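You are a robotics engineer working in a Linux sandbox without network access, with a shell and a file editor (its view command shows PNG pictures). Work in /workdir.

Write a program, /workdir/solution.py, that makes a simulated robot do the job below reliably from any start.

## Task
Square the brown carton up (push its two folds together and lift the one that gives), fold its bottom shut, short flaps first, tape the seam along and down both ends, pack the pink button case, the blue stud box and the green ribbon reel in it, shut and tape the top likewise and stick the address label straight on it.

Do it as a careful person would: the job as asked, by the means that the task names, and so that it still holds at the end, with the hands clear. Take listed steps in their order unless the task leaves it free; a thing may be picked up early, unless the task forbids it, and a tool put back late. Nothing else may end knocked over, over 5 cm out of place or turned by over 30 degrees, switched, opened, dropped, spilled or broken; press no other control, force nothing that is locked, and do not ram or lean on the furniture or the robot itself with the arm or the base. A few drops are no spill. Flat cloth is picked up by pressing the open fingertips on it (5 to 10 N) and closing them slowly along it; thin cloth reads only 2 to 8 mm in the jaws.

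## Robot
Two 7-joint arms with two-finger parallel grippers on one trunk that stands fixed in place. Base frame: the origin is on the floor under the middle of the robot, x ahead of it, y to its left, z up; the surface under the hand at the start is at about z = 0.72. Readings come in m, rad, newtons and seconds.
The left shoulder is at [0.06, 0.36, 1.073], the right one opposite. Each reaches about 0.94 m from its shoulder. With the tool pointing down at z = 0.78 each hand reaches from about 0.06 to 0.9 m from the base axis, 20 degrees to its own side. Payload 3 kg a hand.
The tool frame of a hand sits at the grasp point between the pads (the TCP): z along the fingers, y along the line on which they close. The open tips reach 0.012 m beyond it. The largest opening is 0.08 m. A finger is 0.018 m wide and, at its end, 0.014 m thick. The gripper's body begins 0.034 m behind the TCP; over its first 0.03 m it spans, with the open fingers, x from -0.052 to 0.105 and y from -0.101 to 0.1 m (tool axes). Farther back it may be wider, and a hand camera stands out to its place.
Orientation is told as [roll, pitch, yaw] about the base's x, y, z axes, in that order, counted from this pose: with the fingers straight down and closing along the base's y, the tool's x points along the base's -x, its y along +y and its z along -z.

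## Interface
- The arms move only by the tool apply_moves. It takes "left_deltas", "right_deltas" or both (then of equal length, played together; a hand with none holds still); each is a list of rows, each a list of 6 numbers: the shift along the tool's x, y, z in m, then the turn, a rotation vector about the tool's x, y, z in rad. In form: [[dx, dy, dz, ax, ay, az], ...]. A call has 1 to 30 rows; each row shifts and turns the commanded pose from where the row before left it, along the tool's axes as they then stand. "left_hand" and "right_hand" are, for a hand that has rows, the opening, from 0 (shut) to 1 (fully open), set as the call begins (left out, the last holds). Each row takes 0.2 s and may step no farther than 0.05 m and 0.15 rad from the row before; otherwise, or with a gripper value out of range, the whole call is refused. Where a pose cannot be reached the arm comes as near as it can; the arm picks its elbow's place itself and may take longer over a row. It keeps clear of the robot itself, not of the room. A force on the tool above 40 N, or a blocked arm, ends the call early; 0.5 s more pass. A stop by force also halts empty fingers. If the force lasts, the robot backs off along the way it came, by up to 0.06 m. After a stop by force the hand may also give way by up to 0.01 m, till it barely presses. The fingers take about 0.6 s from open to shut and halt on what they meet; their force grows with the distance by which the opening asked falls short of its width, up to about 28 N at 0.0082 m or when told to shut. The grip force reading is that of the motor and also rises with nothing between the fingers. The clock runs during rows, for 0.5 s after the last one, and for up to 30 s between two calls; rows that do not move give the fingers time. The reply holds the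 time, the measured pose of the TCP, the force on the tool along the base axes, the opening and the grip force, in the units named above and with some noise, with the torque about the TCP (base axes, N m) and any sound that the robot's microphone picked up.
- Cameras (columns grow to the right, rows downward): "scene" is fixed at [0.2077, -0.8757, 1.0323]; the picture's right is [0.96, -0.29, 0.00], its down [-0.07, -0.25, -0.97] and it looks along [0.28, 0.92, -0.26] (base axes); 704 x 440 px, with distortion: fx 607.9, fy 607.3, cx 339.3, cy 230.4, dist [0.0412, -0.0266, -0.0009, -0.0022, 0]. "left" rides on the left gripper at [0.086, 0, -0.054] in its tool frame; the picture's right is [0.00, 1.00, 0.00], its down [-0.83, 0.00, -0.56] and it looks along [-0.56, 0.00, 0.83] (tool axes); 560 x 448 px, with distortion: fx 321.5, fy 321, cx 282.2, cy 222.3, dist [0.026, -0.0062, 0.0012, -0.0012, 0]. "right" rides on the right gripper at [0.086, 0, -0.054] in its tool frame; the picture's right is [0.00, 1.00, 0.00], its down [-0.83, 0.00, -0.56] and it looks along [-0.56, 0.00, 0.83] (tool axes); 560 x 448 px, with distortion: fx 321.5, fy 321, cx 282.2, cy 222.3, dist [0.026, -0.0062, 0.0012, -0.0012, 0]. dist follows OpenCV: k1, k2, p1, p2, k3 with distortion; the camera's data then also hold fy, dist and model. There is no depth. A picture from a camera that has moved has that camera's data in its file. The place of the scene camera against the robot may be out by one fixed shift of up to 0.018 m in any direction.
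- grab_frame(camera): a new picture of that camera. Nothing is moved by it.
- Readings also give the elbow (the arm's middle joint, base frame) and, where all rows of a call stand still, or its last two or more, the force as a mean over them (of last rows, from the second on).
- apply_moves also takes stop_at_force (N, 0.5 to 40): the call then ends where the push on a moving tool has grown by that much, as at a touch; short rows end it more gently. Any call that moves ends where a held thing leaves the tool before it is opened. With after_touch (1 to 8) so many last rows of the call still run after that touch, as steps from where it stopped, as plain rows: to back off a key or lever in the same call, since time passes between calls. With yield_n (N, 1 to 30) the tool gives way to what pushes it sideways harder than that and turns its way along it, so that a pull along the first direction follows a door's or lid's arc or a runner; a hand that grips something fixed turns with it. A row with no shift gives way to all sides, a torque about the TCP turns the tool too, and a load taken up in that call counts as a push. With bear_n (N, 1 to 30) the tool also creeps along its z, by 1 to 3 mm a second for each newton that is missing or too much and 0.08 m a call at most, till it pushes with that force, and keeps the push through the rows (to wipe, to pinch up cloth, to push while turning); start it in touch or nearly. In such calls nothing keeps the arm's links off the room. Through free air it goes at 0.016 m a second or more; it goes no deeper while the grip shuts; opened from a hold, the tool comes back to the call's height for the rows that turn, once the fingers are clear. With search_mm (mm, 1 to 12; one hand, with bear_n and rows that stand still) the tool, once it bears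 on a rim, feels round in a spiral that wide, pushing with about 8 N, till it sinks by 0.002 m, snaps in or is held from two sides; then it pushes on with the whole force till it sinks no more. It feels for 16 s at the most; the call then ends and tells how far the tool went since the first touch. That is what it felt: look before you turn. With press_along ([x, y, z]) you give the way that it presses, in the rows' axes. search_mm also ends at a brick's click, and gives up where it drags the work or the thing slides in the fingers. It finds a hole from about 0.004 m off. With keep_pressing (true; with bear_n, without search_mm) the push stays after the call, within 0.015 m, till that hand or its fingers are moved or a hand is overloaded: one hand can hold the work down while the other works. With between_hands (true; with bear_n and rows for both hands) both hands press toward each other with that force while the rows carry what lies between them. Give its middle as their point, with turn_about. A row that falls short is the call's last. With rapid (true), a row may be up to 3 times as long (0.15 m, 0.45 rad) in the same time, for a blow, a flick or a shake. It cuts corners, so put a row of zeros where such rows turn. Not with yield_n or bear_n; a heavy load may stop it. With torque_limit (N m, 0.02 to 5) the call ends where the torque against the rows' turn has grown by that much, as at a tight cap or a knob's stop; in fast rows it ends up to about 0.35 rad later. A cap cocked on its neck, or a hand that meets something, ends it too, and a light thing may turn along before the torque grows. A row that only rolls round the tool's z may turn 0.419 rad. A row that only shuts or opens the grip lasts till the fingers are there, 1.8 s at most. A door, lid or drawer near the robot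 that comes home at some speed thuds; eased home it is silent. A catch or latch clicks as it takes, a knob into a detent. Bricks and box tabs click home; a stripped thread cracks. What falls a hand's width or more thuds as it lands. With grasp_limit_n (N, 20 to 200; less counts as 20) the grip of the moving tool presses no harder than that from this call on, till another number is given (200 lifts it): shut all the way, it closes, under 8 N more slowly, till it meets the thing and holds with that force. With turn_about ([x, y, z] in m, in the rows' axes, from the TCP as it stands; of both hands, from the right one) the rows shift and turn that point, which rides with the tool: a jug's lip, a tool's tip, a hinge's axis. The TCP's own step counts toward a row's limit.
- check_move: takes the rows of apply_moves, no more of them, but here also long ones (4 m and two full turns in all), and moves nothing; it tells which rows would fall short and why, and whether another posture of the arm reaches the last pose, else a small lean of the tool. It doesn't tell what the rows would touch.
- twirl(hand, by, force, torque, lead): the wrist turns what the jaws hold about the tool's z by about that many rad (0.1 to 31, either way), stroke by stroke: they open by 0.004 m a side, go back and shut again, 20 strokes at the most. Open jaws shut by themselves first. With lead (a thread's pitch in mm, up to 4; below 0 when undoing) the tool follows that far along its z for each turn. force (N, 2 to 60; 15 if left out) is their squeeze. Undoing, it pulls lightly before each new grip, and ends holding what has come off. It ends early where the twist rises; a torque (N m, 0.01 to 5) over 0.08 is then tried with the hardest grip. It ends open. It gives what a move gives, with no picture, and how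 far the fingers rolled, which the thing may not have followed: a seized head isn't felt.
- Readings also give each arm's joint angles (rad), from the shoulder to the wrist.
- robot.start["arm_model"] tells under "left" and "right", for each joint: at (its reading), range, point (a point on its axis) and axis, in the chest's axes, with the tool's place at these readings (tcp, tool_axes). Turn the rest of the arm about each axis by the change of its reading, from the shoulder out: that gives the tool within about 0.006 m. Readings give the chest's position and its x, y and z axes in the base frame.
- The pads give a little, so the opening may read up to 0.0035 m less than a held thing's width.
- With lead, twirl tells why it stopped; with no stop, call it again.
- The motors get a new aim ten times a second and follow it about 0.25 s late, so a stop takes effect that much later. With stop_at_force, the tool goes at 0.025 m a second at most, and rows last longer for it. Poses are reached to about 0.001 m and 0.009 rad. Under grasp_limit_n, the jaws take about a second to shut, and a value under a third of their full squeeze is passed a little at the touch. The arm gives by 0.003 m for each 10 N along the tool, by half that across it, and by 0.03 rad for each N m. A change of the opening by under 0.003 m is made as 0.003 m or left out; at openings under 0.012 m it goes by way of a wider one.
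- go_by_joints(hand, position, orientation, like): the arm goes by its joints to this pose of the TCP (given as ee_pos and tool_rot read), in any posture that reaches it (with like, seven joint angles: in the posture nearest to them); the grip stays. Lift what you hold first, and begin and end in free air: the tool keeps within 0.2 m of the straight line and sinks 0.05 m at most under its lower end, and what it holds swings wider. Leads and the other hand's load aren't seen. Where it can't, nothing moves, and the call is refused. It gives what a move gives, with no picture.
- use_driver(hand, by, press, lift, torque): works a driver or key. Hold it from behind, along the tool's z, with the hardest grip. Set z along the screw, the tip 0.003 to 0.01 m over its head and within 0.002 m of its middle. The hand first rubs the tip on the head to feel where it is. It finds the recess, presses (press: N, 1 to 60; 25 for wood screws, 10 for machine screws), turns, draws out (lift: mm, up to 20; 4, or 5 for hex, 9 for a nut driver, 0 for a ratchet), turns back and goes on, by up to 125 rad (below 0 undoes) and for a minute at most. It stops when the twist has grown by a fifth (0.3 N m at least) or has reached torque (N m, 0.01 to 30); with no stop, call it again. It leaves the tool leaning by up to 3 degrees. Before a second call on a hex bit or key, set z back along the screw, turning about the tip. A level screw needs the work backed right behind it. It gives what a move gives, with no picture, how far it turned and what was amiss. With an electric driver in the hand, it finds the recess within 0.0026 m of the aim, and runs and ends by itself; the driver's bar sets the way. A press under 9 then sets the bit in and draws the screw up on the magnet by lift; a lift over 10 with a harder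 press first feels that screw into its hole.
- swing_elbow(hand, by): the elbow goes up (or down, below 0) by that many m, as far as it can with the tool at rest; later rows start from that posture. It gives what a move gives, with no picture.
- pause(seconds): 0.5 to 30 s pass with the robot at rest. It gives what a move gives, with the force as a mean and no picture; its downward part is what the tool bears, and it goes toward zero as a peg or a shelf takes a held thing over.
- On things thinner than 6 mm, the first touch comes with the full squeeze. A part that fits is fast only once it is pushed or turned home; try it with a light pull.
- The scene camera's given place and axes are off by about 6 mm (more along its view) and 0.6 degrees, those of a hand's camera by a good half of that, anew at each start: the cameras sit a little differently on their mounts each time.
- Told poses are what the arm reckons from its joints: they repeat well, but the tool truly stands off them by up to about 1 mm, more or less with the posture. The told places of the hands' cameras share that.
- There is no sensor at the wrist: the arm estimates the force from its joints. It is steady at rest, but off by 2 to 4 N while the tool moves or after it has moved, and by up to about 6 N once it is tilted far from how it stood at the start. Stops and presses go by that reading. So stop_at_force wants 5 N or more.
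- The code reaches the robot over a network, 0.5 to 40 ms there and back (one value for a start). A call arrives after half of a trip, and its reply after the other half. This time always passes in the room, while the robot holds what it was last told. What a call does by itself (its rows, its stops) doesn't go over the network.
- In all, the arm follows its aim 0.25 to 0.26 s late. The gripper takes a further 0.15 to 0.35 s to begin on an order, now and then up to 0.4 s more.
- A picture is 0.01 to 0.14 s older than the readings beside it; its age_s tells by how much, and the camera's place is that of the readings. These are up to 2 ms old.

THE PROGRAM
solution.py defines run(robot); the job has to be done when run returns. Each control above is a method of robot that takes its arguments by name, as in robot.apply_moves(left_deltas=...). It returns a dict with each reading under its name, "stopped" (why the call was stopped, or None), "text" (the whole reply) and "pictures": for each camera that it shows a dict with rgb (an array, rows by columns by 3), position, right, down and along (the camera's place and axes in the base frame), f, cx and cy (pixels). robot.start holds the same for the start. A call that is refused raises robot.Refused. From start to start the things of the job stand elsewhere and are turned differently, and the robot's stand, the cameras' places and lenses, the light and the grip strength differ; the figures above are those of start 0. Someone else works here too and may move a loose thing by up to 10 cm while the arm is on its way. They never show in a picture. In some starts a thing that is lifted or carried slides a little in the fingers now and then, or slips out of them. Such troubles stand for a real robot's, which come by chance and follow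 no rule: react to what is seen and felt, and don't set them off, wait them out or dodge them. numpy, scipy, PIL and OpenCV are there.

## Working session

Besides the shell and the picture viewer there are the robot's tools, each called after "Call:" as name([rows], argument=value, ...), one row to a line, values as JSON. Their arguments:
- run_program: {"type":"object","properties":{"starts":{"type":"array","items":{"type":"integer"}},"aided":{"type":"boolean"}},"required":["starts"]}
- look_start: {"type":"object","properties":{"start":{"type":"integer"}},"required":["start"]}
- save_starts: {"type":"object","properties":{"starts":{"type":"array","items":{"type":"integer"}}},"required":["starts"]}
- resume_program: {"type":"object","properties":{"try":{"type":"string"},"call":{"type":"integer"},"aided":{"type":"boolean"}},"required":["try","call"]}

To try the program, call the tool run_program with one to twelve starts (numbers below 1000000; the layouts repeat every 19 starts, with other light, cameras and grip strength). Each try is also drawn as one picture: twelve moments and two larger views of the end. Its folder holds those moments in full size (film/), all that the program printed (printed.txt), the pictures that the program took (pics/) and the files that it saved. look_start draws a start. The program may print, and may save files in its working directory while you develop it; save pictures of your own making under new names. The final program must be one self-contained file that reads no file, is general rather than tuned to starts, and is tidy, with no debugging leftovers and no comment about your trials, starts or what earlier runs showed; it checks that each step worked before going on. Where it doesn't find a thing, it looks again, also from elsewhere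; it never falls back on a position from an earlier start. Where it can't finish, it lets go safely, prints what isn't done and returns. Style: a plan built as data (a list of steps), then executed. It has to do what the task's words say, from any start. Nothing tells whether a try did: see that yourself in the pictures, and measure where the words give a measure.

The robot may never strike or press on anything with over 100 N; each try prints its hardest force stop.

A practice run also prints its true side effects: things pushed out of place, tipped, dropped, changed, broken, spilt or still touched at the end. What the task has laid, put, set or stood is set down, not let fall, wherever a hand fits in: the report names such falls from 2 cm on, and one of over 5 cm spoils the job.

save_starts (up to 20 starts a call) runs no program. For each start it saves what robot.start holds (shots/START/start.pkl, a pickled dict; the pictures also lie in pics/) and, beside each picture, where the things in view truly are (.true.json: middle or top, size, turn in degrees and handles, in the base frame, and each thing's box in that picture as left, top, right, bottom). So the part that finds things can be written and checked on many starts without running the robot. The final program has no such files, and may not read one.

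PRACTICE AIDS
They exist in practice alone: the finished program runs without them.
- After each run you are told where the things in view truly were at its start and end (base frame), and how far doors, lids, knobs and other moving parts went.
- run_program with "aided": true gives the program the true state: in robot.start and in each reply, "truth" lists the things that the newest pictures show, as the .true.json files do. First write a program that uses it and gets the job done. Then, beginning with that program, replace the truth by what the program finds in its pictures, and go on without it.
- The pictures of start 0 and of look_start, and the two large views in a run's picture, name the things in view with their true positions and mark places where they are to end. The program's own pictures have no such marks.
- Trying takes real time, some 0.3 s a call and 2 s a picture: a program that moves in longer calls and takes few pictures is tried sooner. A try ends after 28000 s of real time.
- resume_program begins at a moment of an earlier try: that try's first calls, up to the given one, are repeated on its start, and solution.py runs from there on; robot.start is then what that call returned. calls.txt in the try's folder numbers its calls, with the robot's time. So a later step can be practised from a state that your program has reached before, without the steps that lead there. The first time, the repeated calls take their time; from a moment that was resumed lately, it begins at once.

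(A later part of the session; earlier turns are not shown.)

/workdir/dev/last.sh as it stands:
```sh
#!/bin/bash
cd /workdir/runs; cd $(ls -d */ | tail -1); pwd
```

```bash
cd /workdir/src; ls -la; cat mk.sh lg.sh; cat a_math.py
```

```text
total 64
drwxr-xr-x 2 agent agent  4096 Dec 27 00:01 .
drwxr-xr-x 9 agent agent  4096 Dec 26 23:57 ..
-rw-r--r-- 1 agent agent  2441 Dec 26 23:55 a_math.py
-rw-r--r-- 1 agent agent  7569 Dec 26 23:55 b_arm.py
-rw-r--r-- 1 agent agent 10478 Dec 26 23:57 c_rig.py
-rw-r--r-- 1 agent agent  4118 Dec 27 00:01 dev_log.py
-rw-r--r-- 1 agent agent    45 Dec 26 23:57 lg.sh
-rw-r--r-- 1 agent agent   120 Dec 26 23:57 mk.sh
-rw-r--r-- 1 agent agent   637 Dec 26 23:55 t1.py
-rw-r--r-- 1 agent agent   509 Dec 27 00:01 x0.py
-rw-r--r-- 1 agent agent  3010 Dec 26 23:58 x1.py
-rw-r--r-- 1 agent agent  2717 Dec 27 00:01 x2.py
cd /workdir/src; cat a_math.py b_arm.py c_rig.py dev_log.py "$@" > ../solution.py; python3 -m py_compile ../solution.py
cd /workdir; cat $(bash dev/last.sh)/log.txt
import math
from collections import namedtuple

import cv2
import numpy as np
from scipy.optimize import least_squares
from scipy.spatial.transform import Rotation

# ---------------------------------------------------------------- poses (4 x 4, metres and degrees)

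X, Y, Z = np.eye(3)
HANDS = ("left", "right")
SIDE = {"left": 1, "right": -1}
OTHER = {"left": "right", "right": "left"}


def vec(*values):
    return np.array(values, float)


def sin(degrees):
    return math.sin(math.radians(degrees))


def cos(degrees):
    return math.cos(math.radians(degrees))


def pose(position, axes):
    result = np.eye(4)
    result[:3, :3], result[:3, 3] = axes, position
    return result


def shift(x=0.0, y=0.0, z=0.0):
    return pose((x, y, z), np.eye(3))


def turn(axis, degrees):
    return pose(0, Rotation.from_rotvec(axis * math.radians(degrees)).as_matrix())


def place(x, y, z, yaw):
    return shift(x, y, z) @ turn(Z, yaw)


def yaw_of(frame):
    return math.degrees(math.atan2(frame[1, 0], frame[0, 0]))


def carry(frame, points):
    return np.asarray(points, float) @ frame[:3, :3].T + frame[:3, 3]


def difference(start, end):
    """Shift and rotation vector that lead from one pose to another, in the first one's axes."""
    step = np.linalg.inv(start) @ end
    return np.r_[step[:3, 3], Rotation.from_matrix(step[:3, :3]).as_rotvec()]


def subdivide(starts, paths, step, angle):
    """Cuts the paths of one or both hands into equally many small steps."""
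    result = {hand: [] for hand in paths}
    last = dict(starts)
    for index in range(max(len(path) for path in paths.values())):
        goals = {hand: path[min(index, len(path) - 1)] for hand, path in paths.items()}
        deltas = {hand: difference(last[hand], goals[hand]) for hand in paths}
        count = max(max(np.linalg.norm(d[:3]) / step, np.linalg.norm(d[3:]) / angle) for d in deltas.values())
        count = max(1, math.ceil(count - 1e-6))
        for hand, delta in deltas.items():
            for part in np.arange(1, count + 1) / count:
                result[hand].append(last[hand] @ pose(delta[:3] * part, Rotation.from_rotvec(delta[3:] * part).as_matrix()))
        last = goals
    return result


DOWN = turn(Y, 180)
TIP = 0.012
FINGER_HALF_WIDTH = 0.009
FINGER_THICKNESS = 0.015
FULL_GAP = 0.08


def fingertip(x=0.0, y=0.0):
    """Leads from a point of the fingertips' end plane to the TCP."""
    return shift(-x, -y, -TIP)
```

```bash
cd /workdir/src; cat b_arm.py
```

```text
# ---------------------------------------------------------------- model of the arms

LINKS = [(0, 0, 0), (0, 0, -1), (0, 0.316, 1), (0.0825, 0, 1), (-0.0825, 0.384, -1), (0, 0, 1), (0.088, 0, 1)]
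FLANGE_TO_TCP = 0.207
JOINT_LOW = vec(-2.862, -1.728, -2.862, 0.105, -2.862, -0.576, -3.648)
JOINT_HIGH = vec(2.862, 1.728, 2.862, 3.037, 2.862, 3.124, 2.077)
LINK_BALLS = [np.array(balls) for balls in (
    [(0, -.07, 0, .06), (0, -.02, 0, .06), (0, 0, -.12, .06), (0, 0, -.18, .062), (0, 0, -.26, .08)],
    [(0, 0, .02, .06), (0, 0, .07, .06), (0, -.07, .03, .055), (0, -.12, 0, .058), (0, -.17, 0, .058)],
    [(0, 0, -.06, .055), (0, 0, -.1, .058), (.04, .03, -.035, .055), (.0825, .06, 0, .053), (.0825, .02, 0, .053)],
    [(0, 0, .02, .053), (0, 0, .06, .053), (-.04, .035, .03, .055), (-.0825, .105, 0, .058), (-.0825, .06, 0, .055)],
    [(0, 0, -.22, .056), (0, .04, -.18, .05), (0, 0, -.17, .055), (0, .05, -.13, .052), (0, .065, -.09, .05),
     (0, .075, -.05, .05), (0, .045, 0, .05), (0, .08, 0, .052)],
    [(0, 0, 0, .05), (.045, .015, 0, .05), (.088, .038, 0, .05), (.088, -.01, 0, .05)],
    [(0, 0, .075, .046), (.035, .035, .082, .028), (.048, .048, .085, .022)])]
BASE_BALLS, UPPER_ARM_BALLS, FOREARM_BALLS, ARM_BALLS = 5, 15, 26, 35
HAND_BALLS = np.array(
    [(0, y, -.054, .021) for y in np.linspace(-.083, .083, 7)] + [(0, y, -.08, .03) for y in np.linspace(-.072, .072, 5)]
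    + [(-.037, y, z, .017) for y in (-.004, .004) for z in (-.06, -.075)]
    + [(x, y, z, .015) for x, z in ((.083, -.07), (.101, -.058)) for y in (-.01, .01)] + [(.055, 0, -.095, .016)])
NOTHING = np.zeros((0, 4))


def joint_signs(hand):
    mirror = -SIDE[hand]
    return vec(mirror, 1, mirror, -1, mirror, -1, mirror), vec(0, 0, 0, 0, 0, math.pi, mirror * math.pi / 4)


def shoulder(hand):
    return vec(0.06, 0.36 * SIDE[hand], 1.073)


def hand_mount(hand):
    return turn(Z, 180 + 45 * SIDE[hand])[:3, :3]


def link_step(index, angles):
    length, offset, twist = LINKS[index]
    tilt = np.array([[1, 0, 0], [0, 0, -twist], [0, twist, 0]]) if twist else np.eye(3)
    spin = np.zeros((len(angles), 3, 3))
    spin[:, 0, 0] = spin[:, 1, 1] = np.cos(angles)
    spin[:, 1, 0] = np.sin(angles)
    spin[:, 0, 1], spin[:, 2, 2] = -spin[:, 1, 0], 1
    return X * length + tilt[:, 2] * offset, tilt @ spin


def link_frames(hand, joints):
    """Origins and axes of the seven links and the tool, for rows of joint angles."""
    signs, zero = joint_signs(hand)
    angles = np.atleast_2d(joints) * signs + zero
    origin, axes, frames = shoulder(hand)[None], np.eye(3)[None], []
    for index in range(7):
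        offset, rotation = link_step(index, angles[:, index])
        origin, axes = origin + axes @ offset + np.zeros((len(angles), 1)), axes @ rotation
        frames.append((origin, axes))
    return frames + [(origin + axes[:, :, 2] * FLANGE_TO_TCP, axes @ hand_mount(hand))]


def tool_pose(hand, joints):
    origin, axes = link_frames(hand, joints)[-1]
    return pose(origin[0], axes[0])


def finger_balls(gap):
    return np.array([(0, side * (gap / 2 + y), z, radius) for side in (-1, 1)
                     for y, z, radius in ((.007, .003, .009), (.014, -.02, .013))])


def placed_balls(origins, axes, balls):
    centres = origins[:, None] + np.einsum("nij,bj->nbi", axes, balls[:, :3])
    return np.concatenate([centres, np.broadcast_to(balls[:, 3:], centres.shape[:2] + (1,))], -1)


def arm_balls(hand, joints, extra=NOTHING):
    """Balls that enclose the arm, the hand and whatever extra rides with the tool."""
    groups = LINK_BALLS + [np.vstack([HAND_BALLS, extra])]
    return np.concatenate([placed_balls(*frame, balls) for frame, balls in zip(link_frames(hand, joints), groups)], 1)


def ball_gap(first, second):
    distances = np.linalg.norm(first[..., :, None, :3] - second[..., None, :, :3], axis=-1)
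    return (distances - first[..., :, None, 3] - second[..., None, :, 3]).min((-1, -2))


def own_gap(balls):
    """How far the wrist, the hand and its load stay from their own arm."""
    gap = ball_gap(balls[..., ARM_BALLS:, :], balls[..., :UPPER_ARM_BALLS, :])
    gap = np.minimum(gap, ball_gap(balls[..., FOREARM_BALLS:ARM_BALLS, :], balls[..., :BASE_BALLS, :]))
    load = balls[..., ARM_BALLS + len(HAND_BALLS):, :]
    return np.minimum(gap, ball_gap(load, balls[..., :FOREARM_BALLS + 2, :])) if load.shape[-2] else gap


def joint_margin(joints):
    return np.minimum(joints - JOINT_LOW, JOINT_HIGH - joints).min(-1)


def postures(hand, target, margin=0.2, count=120):
    """All joint angles that reach a pose, sampled along the last joint."""
    signs, zero = joint_signs(hand)
    last = np.linspace(JOINT_LOW[6] + margin, JOINT_HIGH[6] - margin, count) * signs[6] + zero[6]
    offset, rotation = link_step(6, last)
    axes6 = target[:3, :3] @ hand_mount(hand).T @ rotation.transpose(0, 2, 1)
    back = shoulder(hand) - (target[:3, 3] - FLANGE_TO_TCP * target[:3, 2] - axes6 @ offset)
    upper, fore, knee = LINKS[2][1], LINKS[4][1], LINKS[3][0]
    a, b = math.hypot(upper, knee), math.hypot(fore, knee)
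    found = []
    with np.errstate(invalid="ignore"):
        elbow = np.arccos((a * a + b * b - (back ** 2).sum(1)) / (2 * a * b))
        elbow += math.atan2(upper, knee) + math.atan2(fore, knee) - 2 * math.pi
        across = np.sign(knee - knee * np.cos(elbow) - upper * np.sin(elbow))
        along = knee * np.sin(elbow) - upper * np.cos(elbow) - fore
        back6 = np.einsum("nji,nj->ni", axes6, back)
        rise = np.arcsin(along / np.hypot(back6[:, 0], back6[:, 1]))
        for bend in (rise, math.pi - rise):
            bend = (bend - np.arctan2(back6[:, 1], back6[:, 0]) + 1) % (2 * math.pi) - 1
            axes5 = axes6 @ link_step(5, bend)[1].transpose(0, 2, 1)
            back5 = np.einsum("nji,nj->ni", axes5, back)
            twist = np.arctan2(-back5[:, 1] * across, back5[:, 0] * across)
            axes3 = axes5 @ link_step(4, twist)[1].transpose(0, 2, 1) @ link_step(3, elbow)[1].transpose(0, 2, 1)
            for s in (1, -1):
                found.append(np.stack([np.arctan2(s * axes3[:, 1, 2], s * axes3[:, 0, 2]), s * np.arccos(axes3[:, 2, 2]),
                                       np.arctan2(s * axes3[:, 2, 1], -s * axes3[:, 2, 0]), elbow, twist, bend, last], 1))
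    joints = (np.vstack(found) - zero) * signs
    return joints[joint_margin(joints) > margin]


def follow(hand, joints, path):
    """Joint angles along a path of small steps, by least joint motion as the arm does it; NaN once it is lost."""
    joints, signs, result = np.array(np.atleast_2d(joints), float), joint_signs(hand)[0], []
    lost = np.zeros(len(joints), bool)
    for target in path:
        for _ in range(2):
            frames = link_frames(hand, joints)
            tcp, axes = frames[-1]
            spins = np.stack([frame[1][:, :, 2] for frame in frames[:7]], 1) * signs[:, None]
            levers = tcp[:, None] - np.stack([frame[0] for frame in frames[:7]], 1)
            columns = np.concatenate([np.cross(spins, levers), spins], -1)
            error = np.c_[target[:3, 3] - tcp, np.cross(axes.transpose(0, 2, 1), target[:3, :3].T).sum(1) / 2]
            normal = columns.transpose(0, 2, 1) @ columns + 1e-5 * np.eye(6)
            change = (columns @ np.linalg.solve(normal, error[..., None]))[..., 0]
            lost |= np.abs(change).max(1) > 0.5
            joints = joints + np.clip(change, -0.5, 0.5)
        lost |= np.linalg.norm(error, axis=1) > 0.02
        result.append(np.where(lost[:, None], np.nan, joints))
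    return np.stack(result, 1)
```

```bash
cd /workdir/src; cat c_rig.py dev_log.py x0.py x1.py x2.py
```

```text
# ---------------------------------------------------------------- obstacles and motion

class Trouble(Exception):
    """A step did not go as it should."""


Box = namedtuple("Box", "frame half")
ROOMY = 0.04
TRAVEL_GAP = 0.012


def box_gap(balls, boxes):
    """Least distance of each set of balls from the boxes."""
    gap = np.full(balls.shape[:-2], 1.0)
    for frame, half in boxes:
        beyond = np.abs((balls[..., :3] - frame[:3, 3]) @ frame[:3, :3]) - half
        distance = np.linalg.norm(np.maximum(beyond, 0), axis=-1) + np.minimum(beyond.max(-1), 0)
        gap = np.minimum(gap, (distance - balls[..., 3]).min(-1, initial=1.0))
    return gap


class Rig:
    """The robot, with what is known of the room around it."""

    def __init__(self, robot):
        self.robot = robot
        self.reading = dict(robot.start)
        self.aim = {hand: self.measured(hand) for hand in HANDS}
        self.load = {hand: NOTHING for hand in HANDS}
        self.obstacles = {"stand": [Box(shift(-0.1, 0, 0.54), vec(0.27, 0.6, 0.2))]}
        self.sounds = []
        self.random = np.random.default_rng(0)

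    def call(self, control, **arguments):
        try:
            reply = getattr(self.robot, control)(**arguments)
        except self.robot.Refused as refusal:
            raise Trouble(f"the robot refused {control}: {refusal}") from refusal
        self.reading.update(reply)
        self.sounds += [sound.strip() for sound in str(reply.get("heard", "")).split(",") if sound]
        return reply

    def measured(self, hand):
        axes = Rotation.from_euler("xyz", self.reading[hand + "_tool_rot"]).as_matrix()
        return pose(self.reading[hand + "_ee_pos"], axes) @ DOWN

    def joints(self, hand):
        return vec(*self.reading[hand + "_joint angles"])

    def force(self, hand):
        return vec(*self.reading[hand + "_wrist_force"])

    def gap(self, hand):
        return self.reading[hand + "_finger_gap"]

    def wait(self, seconds):
        self.call("pause", seconds=seconds)

    def move(self, paths, gap=None, step=0.035, angle=0.12, settle=0, **options):
        """Plays tool paths, {hand: [pose, ...]}; returns whether stop_at_force ended them."""
        steps = subdivide(self.aim, paths, step, angle)
        steps = {hand: poses + poses[-1:] * settle for hand, poses in steps.items()}
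        for first in range(0, max(map(len, steps.values())), 30):
            for hand, poses in steps.items():
                part = [self.aim[hand]] + poses[first:first + 30]
                options[hand + "_deltas"] = [difference(a, b).tolist() for a, b in zip(part, part[1:])]
                if gap is not None:
                    options[hand + "_hand"] = gap / FULL_GAP
            reply = self.call("apply_moves", **options)
            if reply["stopped"] or "out of reach" in reply["text"]:
                self.aim = {hand: self.measured(hand) for hand in HANDS}
                if reply["stopped"] and "stop_at_force" in options:
                    return True
                raise Trouble(reply["stopped"] or "a pose was out of reach")
            self.aim.update({hand: poses[first:first + 30][-1] for hand, poses in steps.items()})
        return False

    def set_gap(self, hands, gap, **options):
        self.move({hand: [self.aim[hand]] for hand in hands}, gap=gap, settle=4, **options)

    def boxes(self, without=()):
        return [box for name, boxes in self.obstacles.items() if name not in without for box in boxes]

    def balls(self, hand, joints=None, gap=None):
        fingers = finger_balls(self.gap(hand) if gap is None else gap)
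        return arm_balls(hand, self.joints(hand) if joints is None else joints, np.vstack([fingers, self.load[hand]]))

    def room_gap(self, balls, work=()):
        """Distance of arm balls from the room. Fingers and load may touch the table, the whole hand the work."""
        body, fingers = ARM_BALLS, ARM_BALLS + len(HAND_BALLS)
        return np.minimum.reduce([box_gap(balls[..., BASE_BALLS:body, :], self.boxes()),
                                  box_gap(balls[..., body:fingers, :], self.boxes(work)),
                                  box_gap(balls[..., fingers:, :], self.boxes((*work, "table") if work else ()))])

    def hand_gap(self, paths, gap, work=()):
        """Distance of the hands alone from the room along their paths: a quick test before the arms are planned."""
        least = 1.0
        for hand, path in paths.items():
            poses = np.array(subdivide({hand: path[0]}, {hand: path}, 0.02, 0.15)[hand])
            extra = np.vstack([finger_balls(gap), self.load[hand]])
            for balls, without in ((HAND_BALLS, work), (extra, (*work, "table"))):
                least = min(least, box_gap(placed_balls(poses[:, :3, 3], poses[:, :3, :3], balls), self.boxes(without)).min())
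        return least

    def rate(self, paths, gap, work=(), keep=False):
        """Best postures to begin the paths in, and the clearance they leave. With keep, the present ones are rated."""
        starts = {hand: self.aim[hand] if keep else path[0] for hand, path in paths.items()}
        steps = subdivide(starts, paths, 0.02, 0.1)
        ranked = []
        for hand in paths:
            first = self.joints(hand)[None] if keep else postures(hand, starts[hand])
            first = first[::max(1, len(first) // 24)]
            joints = follow(hand, first, steps[hand]) if len(first) else np.zeros((0, 1, 7))
            margin = joint_margin(joints).min(1)
            usable = margin > (-0.05 if keep else 0.03)
            if not usable.any():
                return -1.0, None
            first, joints, margin = first[usable], joints[usable], margin[usable]
            balls = self.balls(hand, joints.reshape(-1, 7), gap).reshape(*joints.shape[:2], -1, 4)
            room = np.minimum(self.room_gap(balls, work), own_gap(balls)).min(1)
            if len(paths) == 1:
                room = np.minimum(room, ball_gap(balls, self.balls(OTHER[hand])[0]).min(1))
            ease = 0.03 * np.minimum(margin, 0.4) - 0.001 * np.abs(first - self.joints(hand)).sum(1)
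            order = np.argsort(-(np.minimum(room, ROOMY) + ease))[:8 if len(paths) == 2 else 1]
            ranked.append([(room[k], ease[k], {hand: first[k]}, balls[k]) for k in order])
        choices = ranked[0]
        if len(paths) == 2:
            choices = [(min(a[0], b[0], ball_gap(a[3], b[3]).min()), a[1] + b[1], {**a[2], **b[2]})
                       for a in ranked[0] for b in ranked[1]]
        best = max(choices, key=lambda choice: min(choice[0], ROOMY) + choice[1])
        return best[0], best[2]

    def leg_is_clear(self, hand, start, end):
        parts = np.linspace(0, 1, int(np.abs(end - start).max() / 0.05) + 3)
        balls = self.balls(hand, start + parts[:, None] * (end - start))
        room = np.minimum.reduce([self.room_gap(balls), own_gap(balls), ball_gap(balls, self.balls(OTHER[hand])[0])])
        away = np.minimum(parts, 1 - parts) * np.abs(end - start).max()
        return np.all(room >= np.minimum(ROOMY, min(TRAVEL_GAP, room[0], room[-1]) - 0.002 + 0.05 * away))

    def route(self, hand, goal):
        """Joint angles to pass on a clear way to the goal, or None."""
        start = self.joints(hand)
        if self.leg_is_clear(hand, start, goal):
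            return [goal]
        spread = np.linspace(0.15, 1.0, 240)[:, None] * self.random.normal(size=(240, 7))
        vias = start + self.random.uniform(size=(240, 1)) * (goal - start) + spread
        vias = vias[joint_margin(vias) > 0.2]
        vias = vias[self.room_gap(self.balls(hand, vias)) > ROOMY]
        reached, leading = [], []
        for via in vias:
            if self.leg_is_clear(hand, start, via):
                if self.leg_is_clear(hand, via, goal):
                    return [via, goal]
                reached.append(via)
            elif self.leg_is_clear(hand, via, goal):
                leading.append(via)
        return next(([a, b, goal] for a in reached[:12] for b in leading[:12] if self.leg_is_clear(hand, a, b)), None)

    def travel(self, hand, goal):
        """Goes by the joints, in legs short enough to stay on the checked way; returns whether there was one."""
        route = self.route(hand, goal)
        for end in route or ():
            start = self.joints(hand)
            legs = math.ceil(np.abs(end - start).max() / 1.0)
            for part in np.arange(1, legs + 1) / legs:
                joints = np.clip(start + part * (end - start), JOINT_LOW + 0.2, JOINT_HIGH - 0.2)
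                target = tool_pose(hand, joints)
                reply = self.call("go_by_joints", hand=hand, position=target[:3, 3].tolist(), like=joints.tolist(),
                                  orientation=Rotation.from_matrix((target @ DOWN)[:3, :3]).as_euler("xyz").tolist())
                if reply["stopped"]:
                    self.aim = {each: self.measured(each) for each in HANDS}
                    raise Trouble(reply["stopped"])
                self.aim[hand] = target
        return route is not None

    def park(self, hand):
        rest = postures(hand, shift(0.42, 0.42 * SIDE[hand], 1.12) @ DOWN)
        if not self.travel(hand, rest[np.argmin(np.abs(rest[:, [2, 4]]).sum(1))]):
            raise Trouble(f"the {hand} arm finds no way back")

    def take_postures(self, goals):
        for order in (list(goals), list(goals)[::-1]):
            if all(self.travel(hand, goals[hand]) for hand in order):
                return
        for hand in goals:
            self.park(hand)
        if not all(self.travel(hand, goal) for hand, goal in goals.items()):
            raise Trouble("the arms find no way to their places")

    def prepare(self, options, gap, work=(), least=0.0, tries=8):
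        """Of (choice, paths) options, picks the roomiest, brings the hands to its first poses and returns the choice."""
        quick = [min(self.hand_gap(paths, gap, work), ROOMY / 2) for _, paths in options]
        best = (least, None, None)
        for index in np.argsort(-np.round(quick, 3), kind="stable")[:tries]:
            room, goals = self.rate(options[index][1], gap, work)
            if room > best[0]:
                best = (room, goals, options[index][0])
            if best[0] >= quick[index] - 0.002 and best[1]:
                break
        if best[1] is None:
            raise Trouble("there is no room for the hands")
        self.take_postures(best[1])
        return best[2]


# ======================= development harness
import pickle, glob, re, time, builtins
np.set_printoptions(precision=4, suppress=True, linewidth=160)
_LOG = open("log.txt", "w")
def print(*a):
    _LOG.write(" ".join(str(x) for x in a) + "\n"); _LOG.flush()
def fm(v, k=3): return ' '.join('%.*f' % (k, x) for x in np.ravel(v))
class Dev:
    n = 0; loud = False; truth = {}; reps = {}; aims = {}
_call, _move, _rate, _travel = Rig.call, Rig.move, Rig.rate, Rig.travel
def call(self, control, **a):
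    Dev.aims[Dev.n] = dict(self.aim)
    rep = _call(self, control, **a); Dev.n += 1
    for t in rep.get('truth', []) or []: Dev.truth[t['name']] = t
    Dev.reps[Dev.n] = {k: v for k, v in self.reading.items() if k not in ('pictures', 'arm_model', 'text')}
    Dev.reps[Dev.n]['control'] = control
    extra = [l for l in rep['text'].split('\n') if l and 'so far' not in l and not re.match(r'(t|left_|right_|chest|left joints|right joints|truth)[^:]*: [-\[\d]', l)]
    if rep.get('stopped') and 'stop_at_force' not in a: print('  STOP', Dev.n, rep['stopped'][:100])
    elif control == 'apply_moves' and extra and (Dev.loud or not all(l.startswith('heard: rip') or l.startswith('stopped') for l in extra)): print('  TEXT', Dev.n, [l[:150] for l in extra])
    return rep
def move(self, paths, **k):
    r = _move(self, paths, **k)
    if Dev.loud:
        for h in paths:
            print(f"  [{Dev.n}] {h[0]} p={fm(self.measured(h)[:3,3])} e={fm((self.measured(h)-self.aim[h])[:3,3]*1000,1)} F={fm(self.force(h),1)} g={self.gap(h)}" + (f" q={fm(self.joints(h),2)}" if joint_margin(self.joints(h)) < 0.1 else ''))
    return r
def rate(self, paths, *a, **k):
    r = _rate(self, paths, *a, **k)
    if Dev.loud: print('  rate %.3f' % r[0], r[1] and {h[0]: fm(q, 2) for h, q in r[1].items()})
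    return r
def travel(self, hand, goal):
    r = _travel(self, hand, goal); d = np.abs(self.joints(hand) - goal).max()
    if not r or d > 0.05 or Dev.loud: print('  travel', Dev.n, hand, r, 'off %.2f' % d, 't=%.0f' % self.reading['t'])
    return r
Rig.call, Rig.move, Rig.rate, Rig.travel = call, move, rate, travel
def dump(rig):
    Dev.aims[Dev.n] = dict(rig.aim); pickle.dump(Dev.aims, open('aims.pkl', 'wb')); pickle.dump(Dev.reps, open('reps.pkl', 'wb'))
def restore(rig, run_no, n):
    d = glob.glob('/workdir/runs/%03d_*' % run_no)[0]; Dev.n = n
    try:
        Dev.aims = {k: v for k, v in pickle.load(open(d + '/aims.pkl', 'rb')).items() if k <= n}; rig.aim = dict(Dev.aims[n])
    except FileNotFoundError: pass
def show(rig, tag, *cams):
    Dev.truth = {}
    for c in cams or ('scene',): rig.call('grab_frame', camera=c)
    t = Dev.truth.get('brown carton', {})
    a = ' '.join('%s=%.0f' % (''.join(w[0] for w in n[13:].replace(' flap', '').split()), v['now']) for n, v in sorted(Dev.truth.items()) if n.startswith('brown') and 'now' in v)
    print('*', Dev.n, tag, a, t.get('centre'), t.get('yaw'), t.get('tilt'))
def guarded(f):
    def run(robot):
        rig = Rig(robot)
        try: f(rig)
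        except Trouble as e: print('TROUBLE', Dev.n, e)
        finally: dump(rig)
    return run
def truth_room(rig, L, gun=None, **things):
    rig.obstacles['table'] = [Box(shift(L[0] - 0.2, L[1] - 0.6, 0.62), vec(0.29, 1.01, 0.1))]
    rig.obstacles['leaflet'] = [Box(shift(L[0], L[1], 0.853) @ turn(Y, 36) @ shift(0.02), vec(0.022, 0.21, 0.165))]
    rig.obstacles['clutter'] = [Box(shift(L[0] + x, L[1] + y, 0.72), vec(0.022, 0.022, 0.11)) for x, y in ((-0.161, -0.408), (-0.241, -0.45), (-0.161, -0.493))]
    size = dict(pink=(.04, .026, .015), blue=(.0425, .025, .016), reel=(.028, .028, .014), feeder=(.06, .075, .0375))
    for n, (x, y, a) in things.items(): rig.obstacles[n] = [Box(place(x, y, 0.72 + size[n][2], a), vec(*size[n]))]
    if gun is not None:
        G = place(gun[0], gun[1], 0.749, gun[2]) @ shift(0.1415, -0.0505)
        rig.obstacles['gun'] = [Box(G @ shift(-0.106, 0.06) @ turn(Z, a), vec(0.05, 0.0225, 0.029)) for a in (0, 45, 90, 135)] + [Box(G @ shift(-0.03, 0.015), vec(0.045, 0.028, 0.029)), Box(G @ shift(-0.23, 0.033), vec(0.066, 0.012, 0.016))]
        return G
def palm(wall, lean, depth=0.0):
    """wall: z into the wall, x along it toward the side to which the wrist leans"""
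    return wall @ shift(FINGER_HALF_WIDTH * (1 - cos(lean)), 0, depth - FINGER_HALF_WIDTH * sin(lean)) @ turn(Y, -lean) @ fingertip()
def palms(carton, point, alpha, depth, lean=12):
    return {h: palm(carton @ shift(point[0], SIDE[h] * 0.1085, point[1]) @ turn(Y, alpha - 90) @ turn(X, 90 * SIDE[h]), lean, depth) for h in HANDS}
def series(L): return {h: [x[h] for x in L] for h in L[0]}
def palm(wall, lean, depth=0.0):
    """wall: z into the wall, x along it toward the side to which the wrist leans"""
    return wall @ shift(FINGER_HALF_WIDTH * (1 - cos(lean)), 0, depth - FINGER_HALF_WIDTH * sin(lean)) @ turn(Y, -lean) @ fingertip()
def palms(carton, point, alpha, depth, lean=12):
    return {h: palm(carton @ shift(point[0], SIDE[h] * 0.1085, point[1]) @ turn(Y, alpha - 90) @ turn(X, 90 * SIDE[h]), lean, depth) for h in HANDS}
def series(L): return {h: [x[h] for x in L] for h in L[0]}
@guarded
def run(rig):
    restore(rig, 49, 197); Dev.loud = True
    old = pickle.load(open('/workdir/runs/049_start8/cmds.pkl', 'rb'))[196]; rig.aim = {h: pose(*old[h]) for h in HANDS}
    G = truth_room(rig, (0.743, -0.11), (0.467, -0.401, 3), pink=(0.301, 0.167, 93), blue=(0.436, 0.146, -21), reel=(0.577, -0.101, 0), feeder=(0.578, 0.195, -110))
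    C = place(0.4295, -0.0995, 0.72, 3.8); rig.obstacles['carton'] = [Box(C @ shift(z=0.085), vec(0.075, 0.11, 0.085))]
    gun = rig.obstacles.pop('gun'); grip = shift(-0.182, 0.033) @ DOWN
    B = np.array([(0, 0, z, .015) for z in (-.015, .015)] + [(-.04, .02, 0, .034), (-.106, .06, 0, .058)] + [(x, .033, 0, .019) for x in np.arange(-.18, -.29, -.026)])
    rig.load['right'] = np.c_[carry(np.linalg.inv(grip), B[:, :3]), B[:, 3]]
    rig.move({'right': [shift(0, -0.03, 0) @ rig.aim['right'], shift(0, -0.04, 0.03) @ rig.aim['right']]}, step=0.01)
    rig.move({'left': [shift(0, 0.02, 0.08) @ rig.aim['left']]}, step=0.02); rig.park('left')
    path = [shift(z=0.14) @ G @ grip, G @ grip]
    rig.prepare([(0, {'right': path})], 0.022, ('table',))
    rig.move({'right': [shift(z=0.01) @ path[1]]}, step=0.02); rig.move({'right': [path[1]]}, step=0.004, settle=1); rig.set_gap(['right'], 0.05)
    rig.load['right'] = NOTHING; rig.obstacles['gun'] = gun; rig.move({'right': [path[0]]})
    # first quarter turn: carton frame at the middle of its body (0.147 x 0.169)
    def at(x, ph, lift):
        return place(x, -0.0995, 0.72 + lift + 0.0845 * abs(cos(ph)) + 0.0735 * abs(sin(ph)), 3.8) @ turn(Y, ph)
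    opts = []
    for x1 in (0.42, 0.46):
      for a0 in (-65, -55, -45):
        pt = (-0.04, 0.045)
        L = [palms(at(0.4295, 0, 0.1), pt, a0, -0.03), palms(at(0.4295, 0, 0), pt, a0, -0.02), palms(at(0.4295, 0, 0), pt, a0, 0.005)] + [palms(at(0.4295 + (x1 - 0.4295) * ph / 90, ph, 0.01), pt, a0, 0.005) for ph in range(0, 91, 10)] + [palms(at(x1, 90, 0), pt, a0, 0.005), palms(at(x1, 90, 0), pt, a0, -0.02), palms(at(x1, 90, 0.12), pt, a0, -0.02)]
        opts.append((L, series(L))); print(x1, a0, rig.hand_gap(series(L), 0.03, ('carton',)))
    L = rig.prepare(opts, 0.03, ('carton',))
    rig.move(series(L[:2]), gap=0.03, step=0.02); rig.move(series(L[2:3]), step=0.004, settle=1); show(rig, 'squeezed', 'left', 'scene')
    rig.move(series(L[3:-3]), step=0.01, angle=0.07); show(rig, 'turned', 'left', 'scene')
    rig.move(series(L[-3:-1]), step=0.004); rig.move(series(L[-1:])); show(rig, 'free', 'left', 'right', 'scene')
@guarded
def run(rig):
    restore(rig, 53, 208); Dev.loud = True
    G = truth_room(rig, (0.743, -0.11), (0.467, -0.401, 3), pink=(0.301, 0.167, 93), blue=(0.436, 0.146, -21), reel=(0.577, -0.101, 0), feeder=(0.578, 0.195, -110))
    C = place(0.4295, -0.0995, 0.72, 3.8); rig.obstacles['carton'] = [Box(C @ shift(z=0.085), vec(0.075, 0.11, 0.085))]
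    def at(x, ph, lift):
        return place(x, -0.0995, 0.72 + lift + 0.0845 * abs(cos(ph)) + 0.0735 * abs(sin(ph)), 3.8) @ turn(Y, ph)
    opts = []
    for x1 in (0.42,):
      for a0 in (-65, -75, -85):
        pt = (-0.05, 0.056)
        L = [palms(at(0.4295, 0, 0.1), pt, a0, -0.03), palms(at(0.4295, 0, 0), pt, a0, -0.02), palms(at(0.4295, 0, 0), pt, a0, 0.005)] + [palms(at(0.4295 + (x1 - 0.4295) * ph / 90, ph, 0.012), pt, a0, 0.005) for ph in range(0, 91, 10)] + [palms(at(x1, 90, 0), pt, a0, 0.005), palms(at(x1, 90, 0), pt, a0, -0.02), palms(at(x1, 90, 0.12), pt, a0, -0.02)]
        opts.append((L, series(L))); print(x1, a0, rig.hand_gap(series(L), 0.01, ('carton',)))
    L = rig.prepare(opts, 0.01, ('carton',))
    rig.move(series(L[:2]), gap=0.014, step=0.02); rig.move(series(L[2:3]), step=0.004, settle=1); show(rig, 'squeezed', 'left', 'scene')
    rig.move(series(L[3:-3]), step=0.01, angle=0.07); show(rig, 'turned', 'left', 'scene')
    rig.move(series(L[-3:-1]), step=0.004); rig.move(series(L[-1:])); show(rig, 'free', 'left', 'right', 'scene')
    rig.obstacles['carton'] = [Box(at(0.42, 90, 0), vec(0.075, 0.11, 0.086))]
    rig.park('right'); rig.park('left')
    opts = []
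    for az in (-30, -15, 0):
      for cam in (90, -90):
        def grip(c, back=0.0, az=az, cam=cam): return {'left': c @ shift(-0.0717, 0, -0.0845 + 0.012) @ turn(X, -az) @ turn(Z, cam) @ shift(z=-back)}
        c0 = at(0.42, 90, 0)
        L = [grip(shift(z=0.03) @ c0, 0.07), grip(c0, 0.04), grip(c0)] + [grip(at(0.42 + 0.01 * (ph - 90) / 90, ph, 0.02)) for ph in range(90, 181, 10)] + [grip(at(0.43, 180, 0)), grip(at(0.43, 180, 0), 0.06)]
        opts.append((L, series(L))); print(az, cam, rig.hand_gap(series(L), 0.03, ('carton',)), rig.rate(series(L), 0.03, ('carton',))[0])
    L = rig.prepare(opts, 0.03, ('carton',))
    rig.move(series(L[:2]), gap=0.03); show(rig, 'before', 'left'); rig.move(series(L[2:3]), step=0.01); rig.set_gap(['left'], 0.0); show(rig, 'pinched', 'left', 'scene')
    rig.move(series(L[3:8]), step=0.012, angle=0.07); show(rig, 'half', 'left', 'scene')
    rig.move(series(L[8:-2]), step=0.012, angle=0.07); show(rig, 'turned', 'left', 'scene')
    rig.move(series(L[-2:-1]), step=0.004, settle=1); show(rig, 'down', 'left', 'scene'); rig.set_gap(['left'], 0.03); rig.move(series(L[-1:])); show(rig, 'free', 'left', 'scene')
```

```bash
cd /workdir/dev; ls; cat lib1.py | head -150
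```

```text
arm.py
cam.py
e1.py
e10.py
e11.py
e12.py
e13.py
e14.py
e15.py
e16.py
e17.py
e18.py
e19.py
e2.py
e20.py
e21.py
e3.py
e4.py
e5.py
e6.py
e7.py
e8.py
e9.py
ik.py
k1.py
k2.py
k3.py
k4.py
k5.py
k6.py
kin.py
last.sh
lay.py
lib0.py
lib1.py
mont.py
import re, math, time, json, pickle, glob
import numpy as np
import cv2
from scipy.spatial.transform import Rotation as Rot
np.set_printoptions(precision=4, suppress=True, linewidth=160)
LOG = open("log.txt", "w")
def print(*a):
    LOG.write(" ".join(str(x) for x in a) + "\n"); LOG.flush()
R0 = np.diag([-1.0, 1.0, -1.0])
def V(*a): return np.array(a, float)
def unit(v):
    v = np.asarray(v, float); return v / np.linalg.norm(v)
def rot(axis, deg): return Rot.from_rotvec(unit(axis) * math.radians(deg)).as_matrix()
def rpy(r, p, y): return Rot.from_euler('xyz', [r, p, y], degrees=True).as_matrix() @ R0
def frame(z, x):
    z = unit(z); x = unit(np.asarray(x, float) - z * np.dot(x, z))
    return np.column_stack([x, np.cross(z, x), z])
def look(eye, target, xdir):
    """tool pose whose camera sits at eye and looks at target"""
    a = unit(np.asarray(target) - eye)
    C = frame(a, xdir)
    R = C @ rot([0, 1, 0], 34.1)
    return np.asarray(eye) - R @ V(0.086, 0, -0.054), R

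X, Y, Z = np.eye(3)
LIM = np.array([[-2.862, 2.862], [-1.728, 1.728], [-2.862, 2.862], [0.105, 3.037], [-2.862, 2.862], [-0.576, 3.124], [-3.648, 2.077]])
def tip(p, R, x=0.0, y=0.0): return np.asarray(p, float) - R @ V(x, y, 0.012), R
class Bot:
    def __init__(s, robot, frm=None):
        s.r = robot; s.last = robot.start; s.n = 0; s.quiet = False
        s.cmd = {h: s.pose(h) for h in ('left', 'right')}
        s.truth = {}; s.hist = {}; s.reps = {}
        if frm:
            s.hist = pickle.load(open(glob.glob('/workdir/runs/%03d_*/cmds.pkl' % frm[0])[0], 'rb')); s.n = frm[1]
            s.cmd = dict(s.hist[max(k for k in s.hist if k <= s.n)]); s.hist = {k: v for k, v in s.hist.items() if k <= s.n}
    def save(s):
        s.hist[s.n] = dict(s.cmd); pickle.dump(s.hist, open('cmds.pkl', 'wb'))
    def pose(s, h):
        return np.array(s.last[h + '_ee_pos'], float), Rot.from_euler('xyz', s.last[h + '_tool_rot']).as_matrix() @ R0
    def force(s, h): return np.array(s.last[h + '_wrist_force'])
    def note(s, rep):
        s.last = {**s.last, **rep}; s.n += 1
        s.reps[s.n] = {k: v for k, v in s.last.items() if k not in ('pictures', 'arm_model')}; pickle.dump(s.reps, open('reps.pkl', 'wb'))
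        for t in rep.get('truth', []) or []: s.truth[t['name']] = t
        return rep
    def path(s, left=None, right=None, lh=None, rh=None, step=0.04, turn=0.13, hold=0, **kw):
        ways = {h: w for h, w in (('left', left), ('right', right)) if w is not None}
        n = max(len(w) for w in ways.values())
        cur = {h: s.cmd[h] for h in ways}
        seq = {h: [] for h in ways}
        for i in range(n):
            tg = {h: w[min(i, len(w) - 1)] for h, w in ways.items()}
            k = 1
            for h in ways:
                k = max(k, math.ceil(np.linalg.norm(tg[h][0] - cur[h][0]) / step - 1e-6), math.ceil(Rot.from_matrix(cur[h][1].T @ tg[h][1]).magnitude() / turn - 1e-6))
            for h in ways:
                rv = Rot.from_matrix(cur[h][1].T @ tg[h][1]).as_rotvec()
                for j in range(1, k + 1):
                    seq[h].append((cur[h][0] + (tg[h][0] - cur[h][0]) * j / k, cur[h][1] @ Rot.from_rotvec(rv * j / k).as_matrix()))
                cur[h] = tg[h]
        for h in ways: seq[h] += [seq[h][-1]] * hold
        N = len(next(iter(seq.values())))
        for a in range(0, N, 30):
            args = dict(kw)
            for h in ways:
                rows = []; p, R = s.cmd[h]
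                for q, Q in seq[h][a:a + 30]:
                    rows.append([float(v) for v in np.r_[R.T @ (q - p), Rot.from_matrix(R.T @ Q).as_rotvec()]]); p, R = q, Q
                args[h + '_deltas'] = rows; s.cmd[h] = (p, R)
            if lh is not None and 'left' in ways: args['left_hand'] = lh
            if rh is not None and 'right' in ways: args['right_hand'] = rh
            rep = s.note(s.r.apply_moves(**args))
            if rep['stopped'] or 'bear_n' in kw or 'yield_n' in kw:
                for h in ways: s.cmd[h] = s.pose(h)
            extra = [l for l in rep['text'].split('\n') if l and 'stops so far' not in l and not re.match(r'(t|left_|right_|chest|left joints|right joints)[^:]*: [-\[\d]', l)]
            if extra and not rep['stopped']:
                print('  TEXT', extra)
                if any('short' in l or 'reach' in l for l in extra):
                    for h in ways: s.cmd[h] = s.pose(h)
                    s.save(); break
            s.save()
            if rep['stopped']:
                print('  STOP', s.n, rep['stopped'][:90]); break
        for h in ways:
            p, R = s.pose(h)
            e = p - s.cmd[h][0]; ea = Rot.from_matrix(R.T @ s.cmd[h][1]).magnitude(); q = np.array(rep[h+'_joint angles'])
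            mg = np.minimum(q - LIM[:, 0], LIM[:, 1] - q)
            f = lambda v, k: ' '.join('%.*f' % (k, x) for x in v)
            if not s.quiet or np.linalg.norm(e) > 0.003: print(f"  [{s.n}] {h[0]} p={f(p,3)} e={f(e*1000,1)} {math.degrees(ea):.1f}d F={f(s.force(h),1)} g={rep[h+'_finger_gap']}" + (f" q={f(q,2)}" if mg.min() < 0.2 else ''))
        return rep
    def go(s, h, p, R=None, g=None, **kw):
        R = s.cmd[h][1] if R is None else R
        return s.path(**{h: [(np.asarray(p, float), R)], h[0] + 'h': g}, **kw)
    def grip(s, h, g, n=4, **kw):
        return s.path(**{h: [s.cmd[h]], h[0] + 'h': g}, hold=n - 1, **kw)
    def joints(s, h, p, R, like=None):
        a = dict(hand=h, position=[float(v) for v in p], orientation=[float(v) for v in Rot.from_matrix(R @ R0.T).as_euler('xyz')])
        if like is not None: a['like'] = [float(v) for v in like]
        rep = s.note(s.r.go_by_joints(**a)); s.cmd[h] = s.pose(h); s.save()
        print(f"  [{s.n}] t={rep['t']:.1f} J {h} p={s.pose(h)[0]} q={rep[h+'_joint angles']} {rep['stopped']}")
        return rep
    def pic(s, cam):
        rep = s.note(s.r.grab_frame(camera=cam)); return rep['pictures'][cam]
    def angles(s):
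        return {n[13:]: t['now'] for n, t in sorted(s.truth.items()) if n.startswith('brown') and 'now' in t}
    def show(s, tag, *cams):
        s.truth = {}
        for c in cams or ('scene',): s.pic(c)
        t = s.truth.get('brown carton', {})
        a = ' '.join('%s=%.0f' % (''.join(w[0] for w in k.replace(' flap', '').split()), v) for k, v in s.angles().items())
        print('*', s.n, tag, a, t.get('centre'), t.get('yaw'), t.get('tilt'), [n for n in s.truth if 'tape' in n and 'gun' not in n])

def palm(point, n, e, lean, cam=1, off=0.0):
    """fingertips on a wall: n into the wall, e up in the wall, wrist leaning toward e"""
    l = math.radians(lean); k = e * math.cos(l) + n * math.sin(l); s = 0.009 * np.sign(lean)
    return tip(point + s * (e - k) - n * off, frame(n * math.cos(l) - e * math.sin(l), cam * k))
def box_pose(b):
    """centre of the wall tube and its axes (x toward the top, y toward the left wall, z toward the back wall)"""
    T = b.truth; g = lambda n, k='centre': np.array(T['brown carton ' + n][k])
    print({n[13:]: (t['centre'], t.get('axis')) for n, t in T.items() if n.startswith('brown carton') and 'wall' in n})
```

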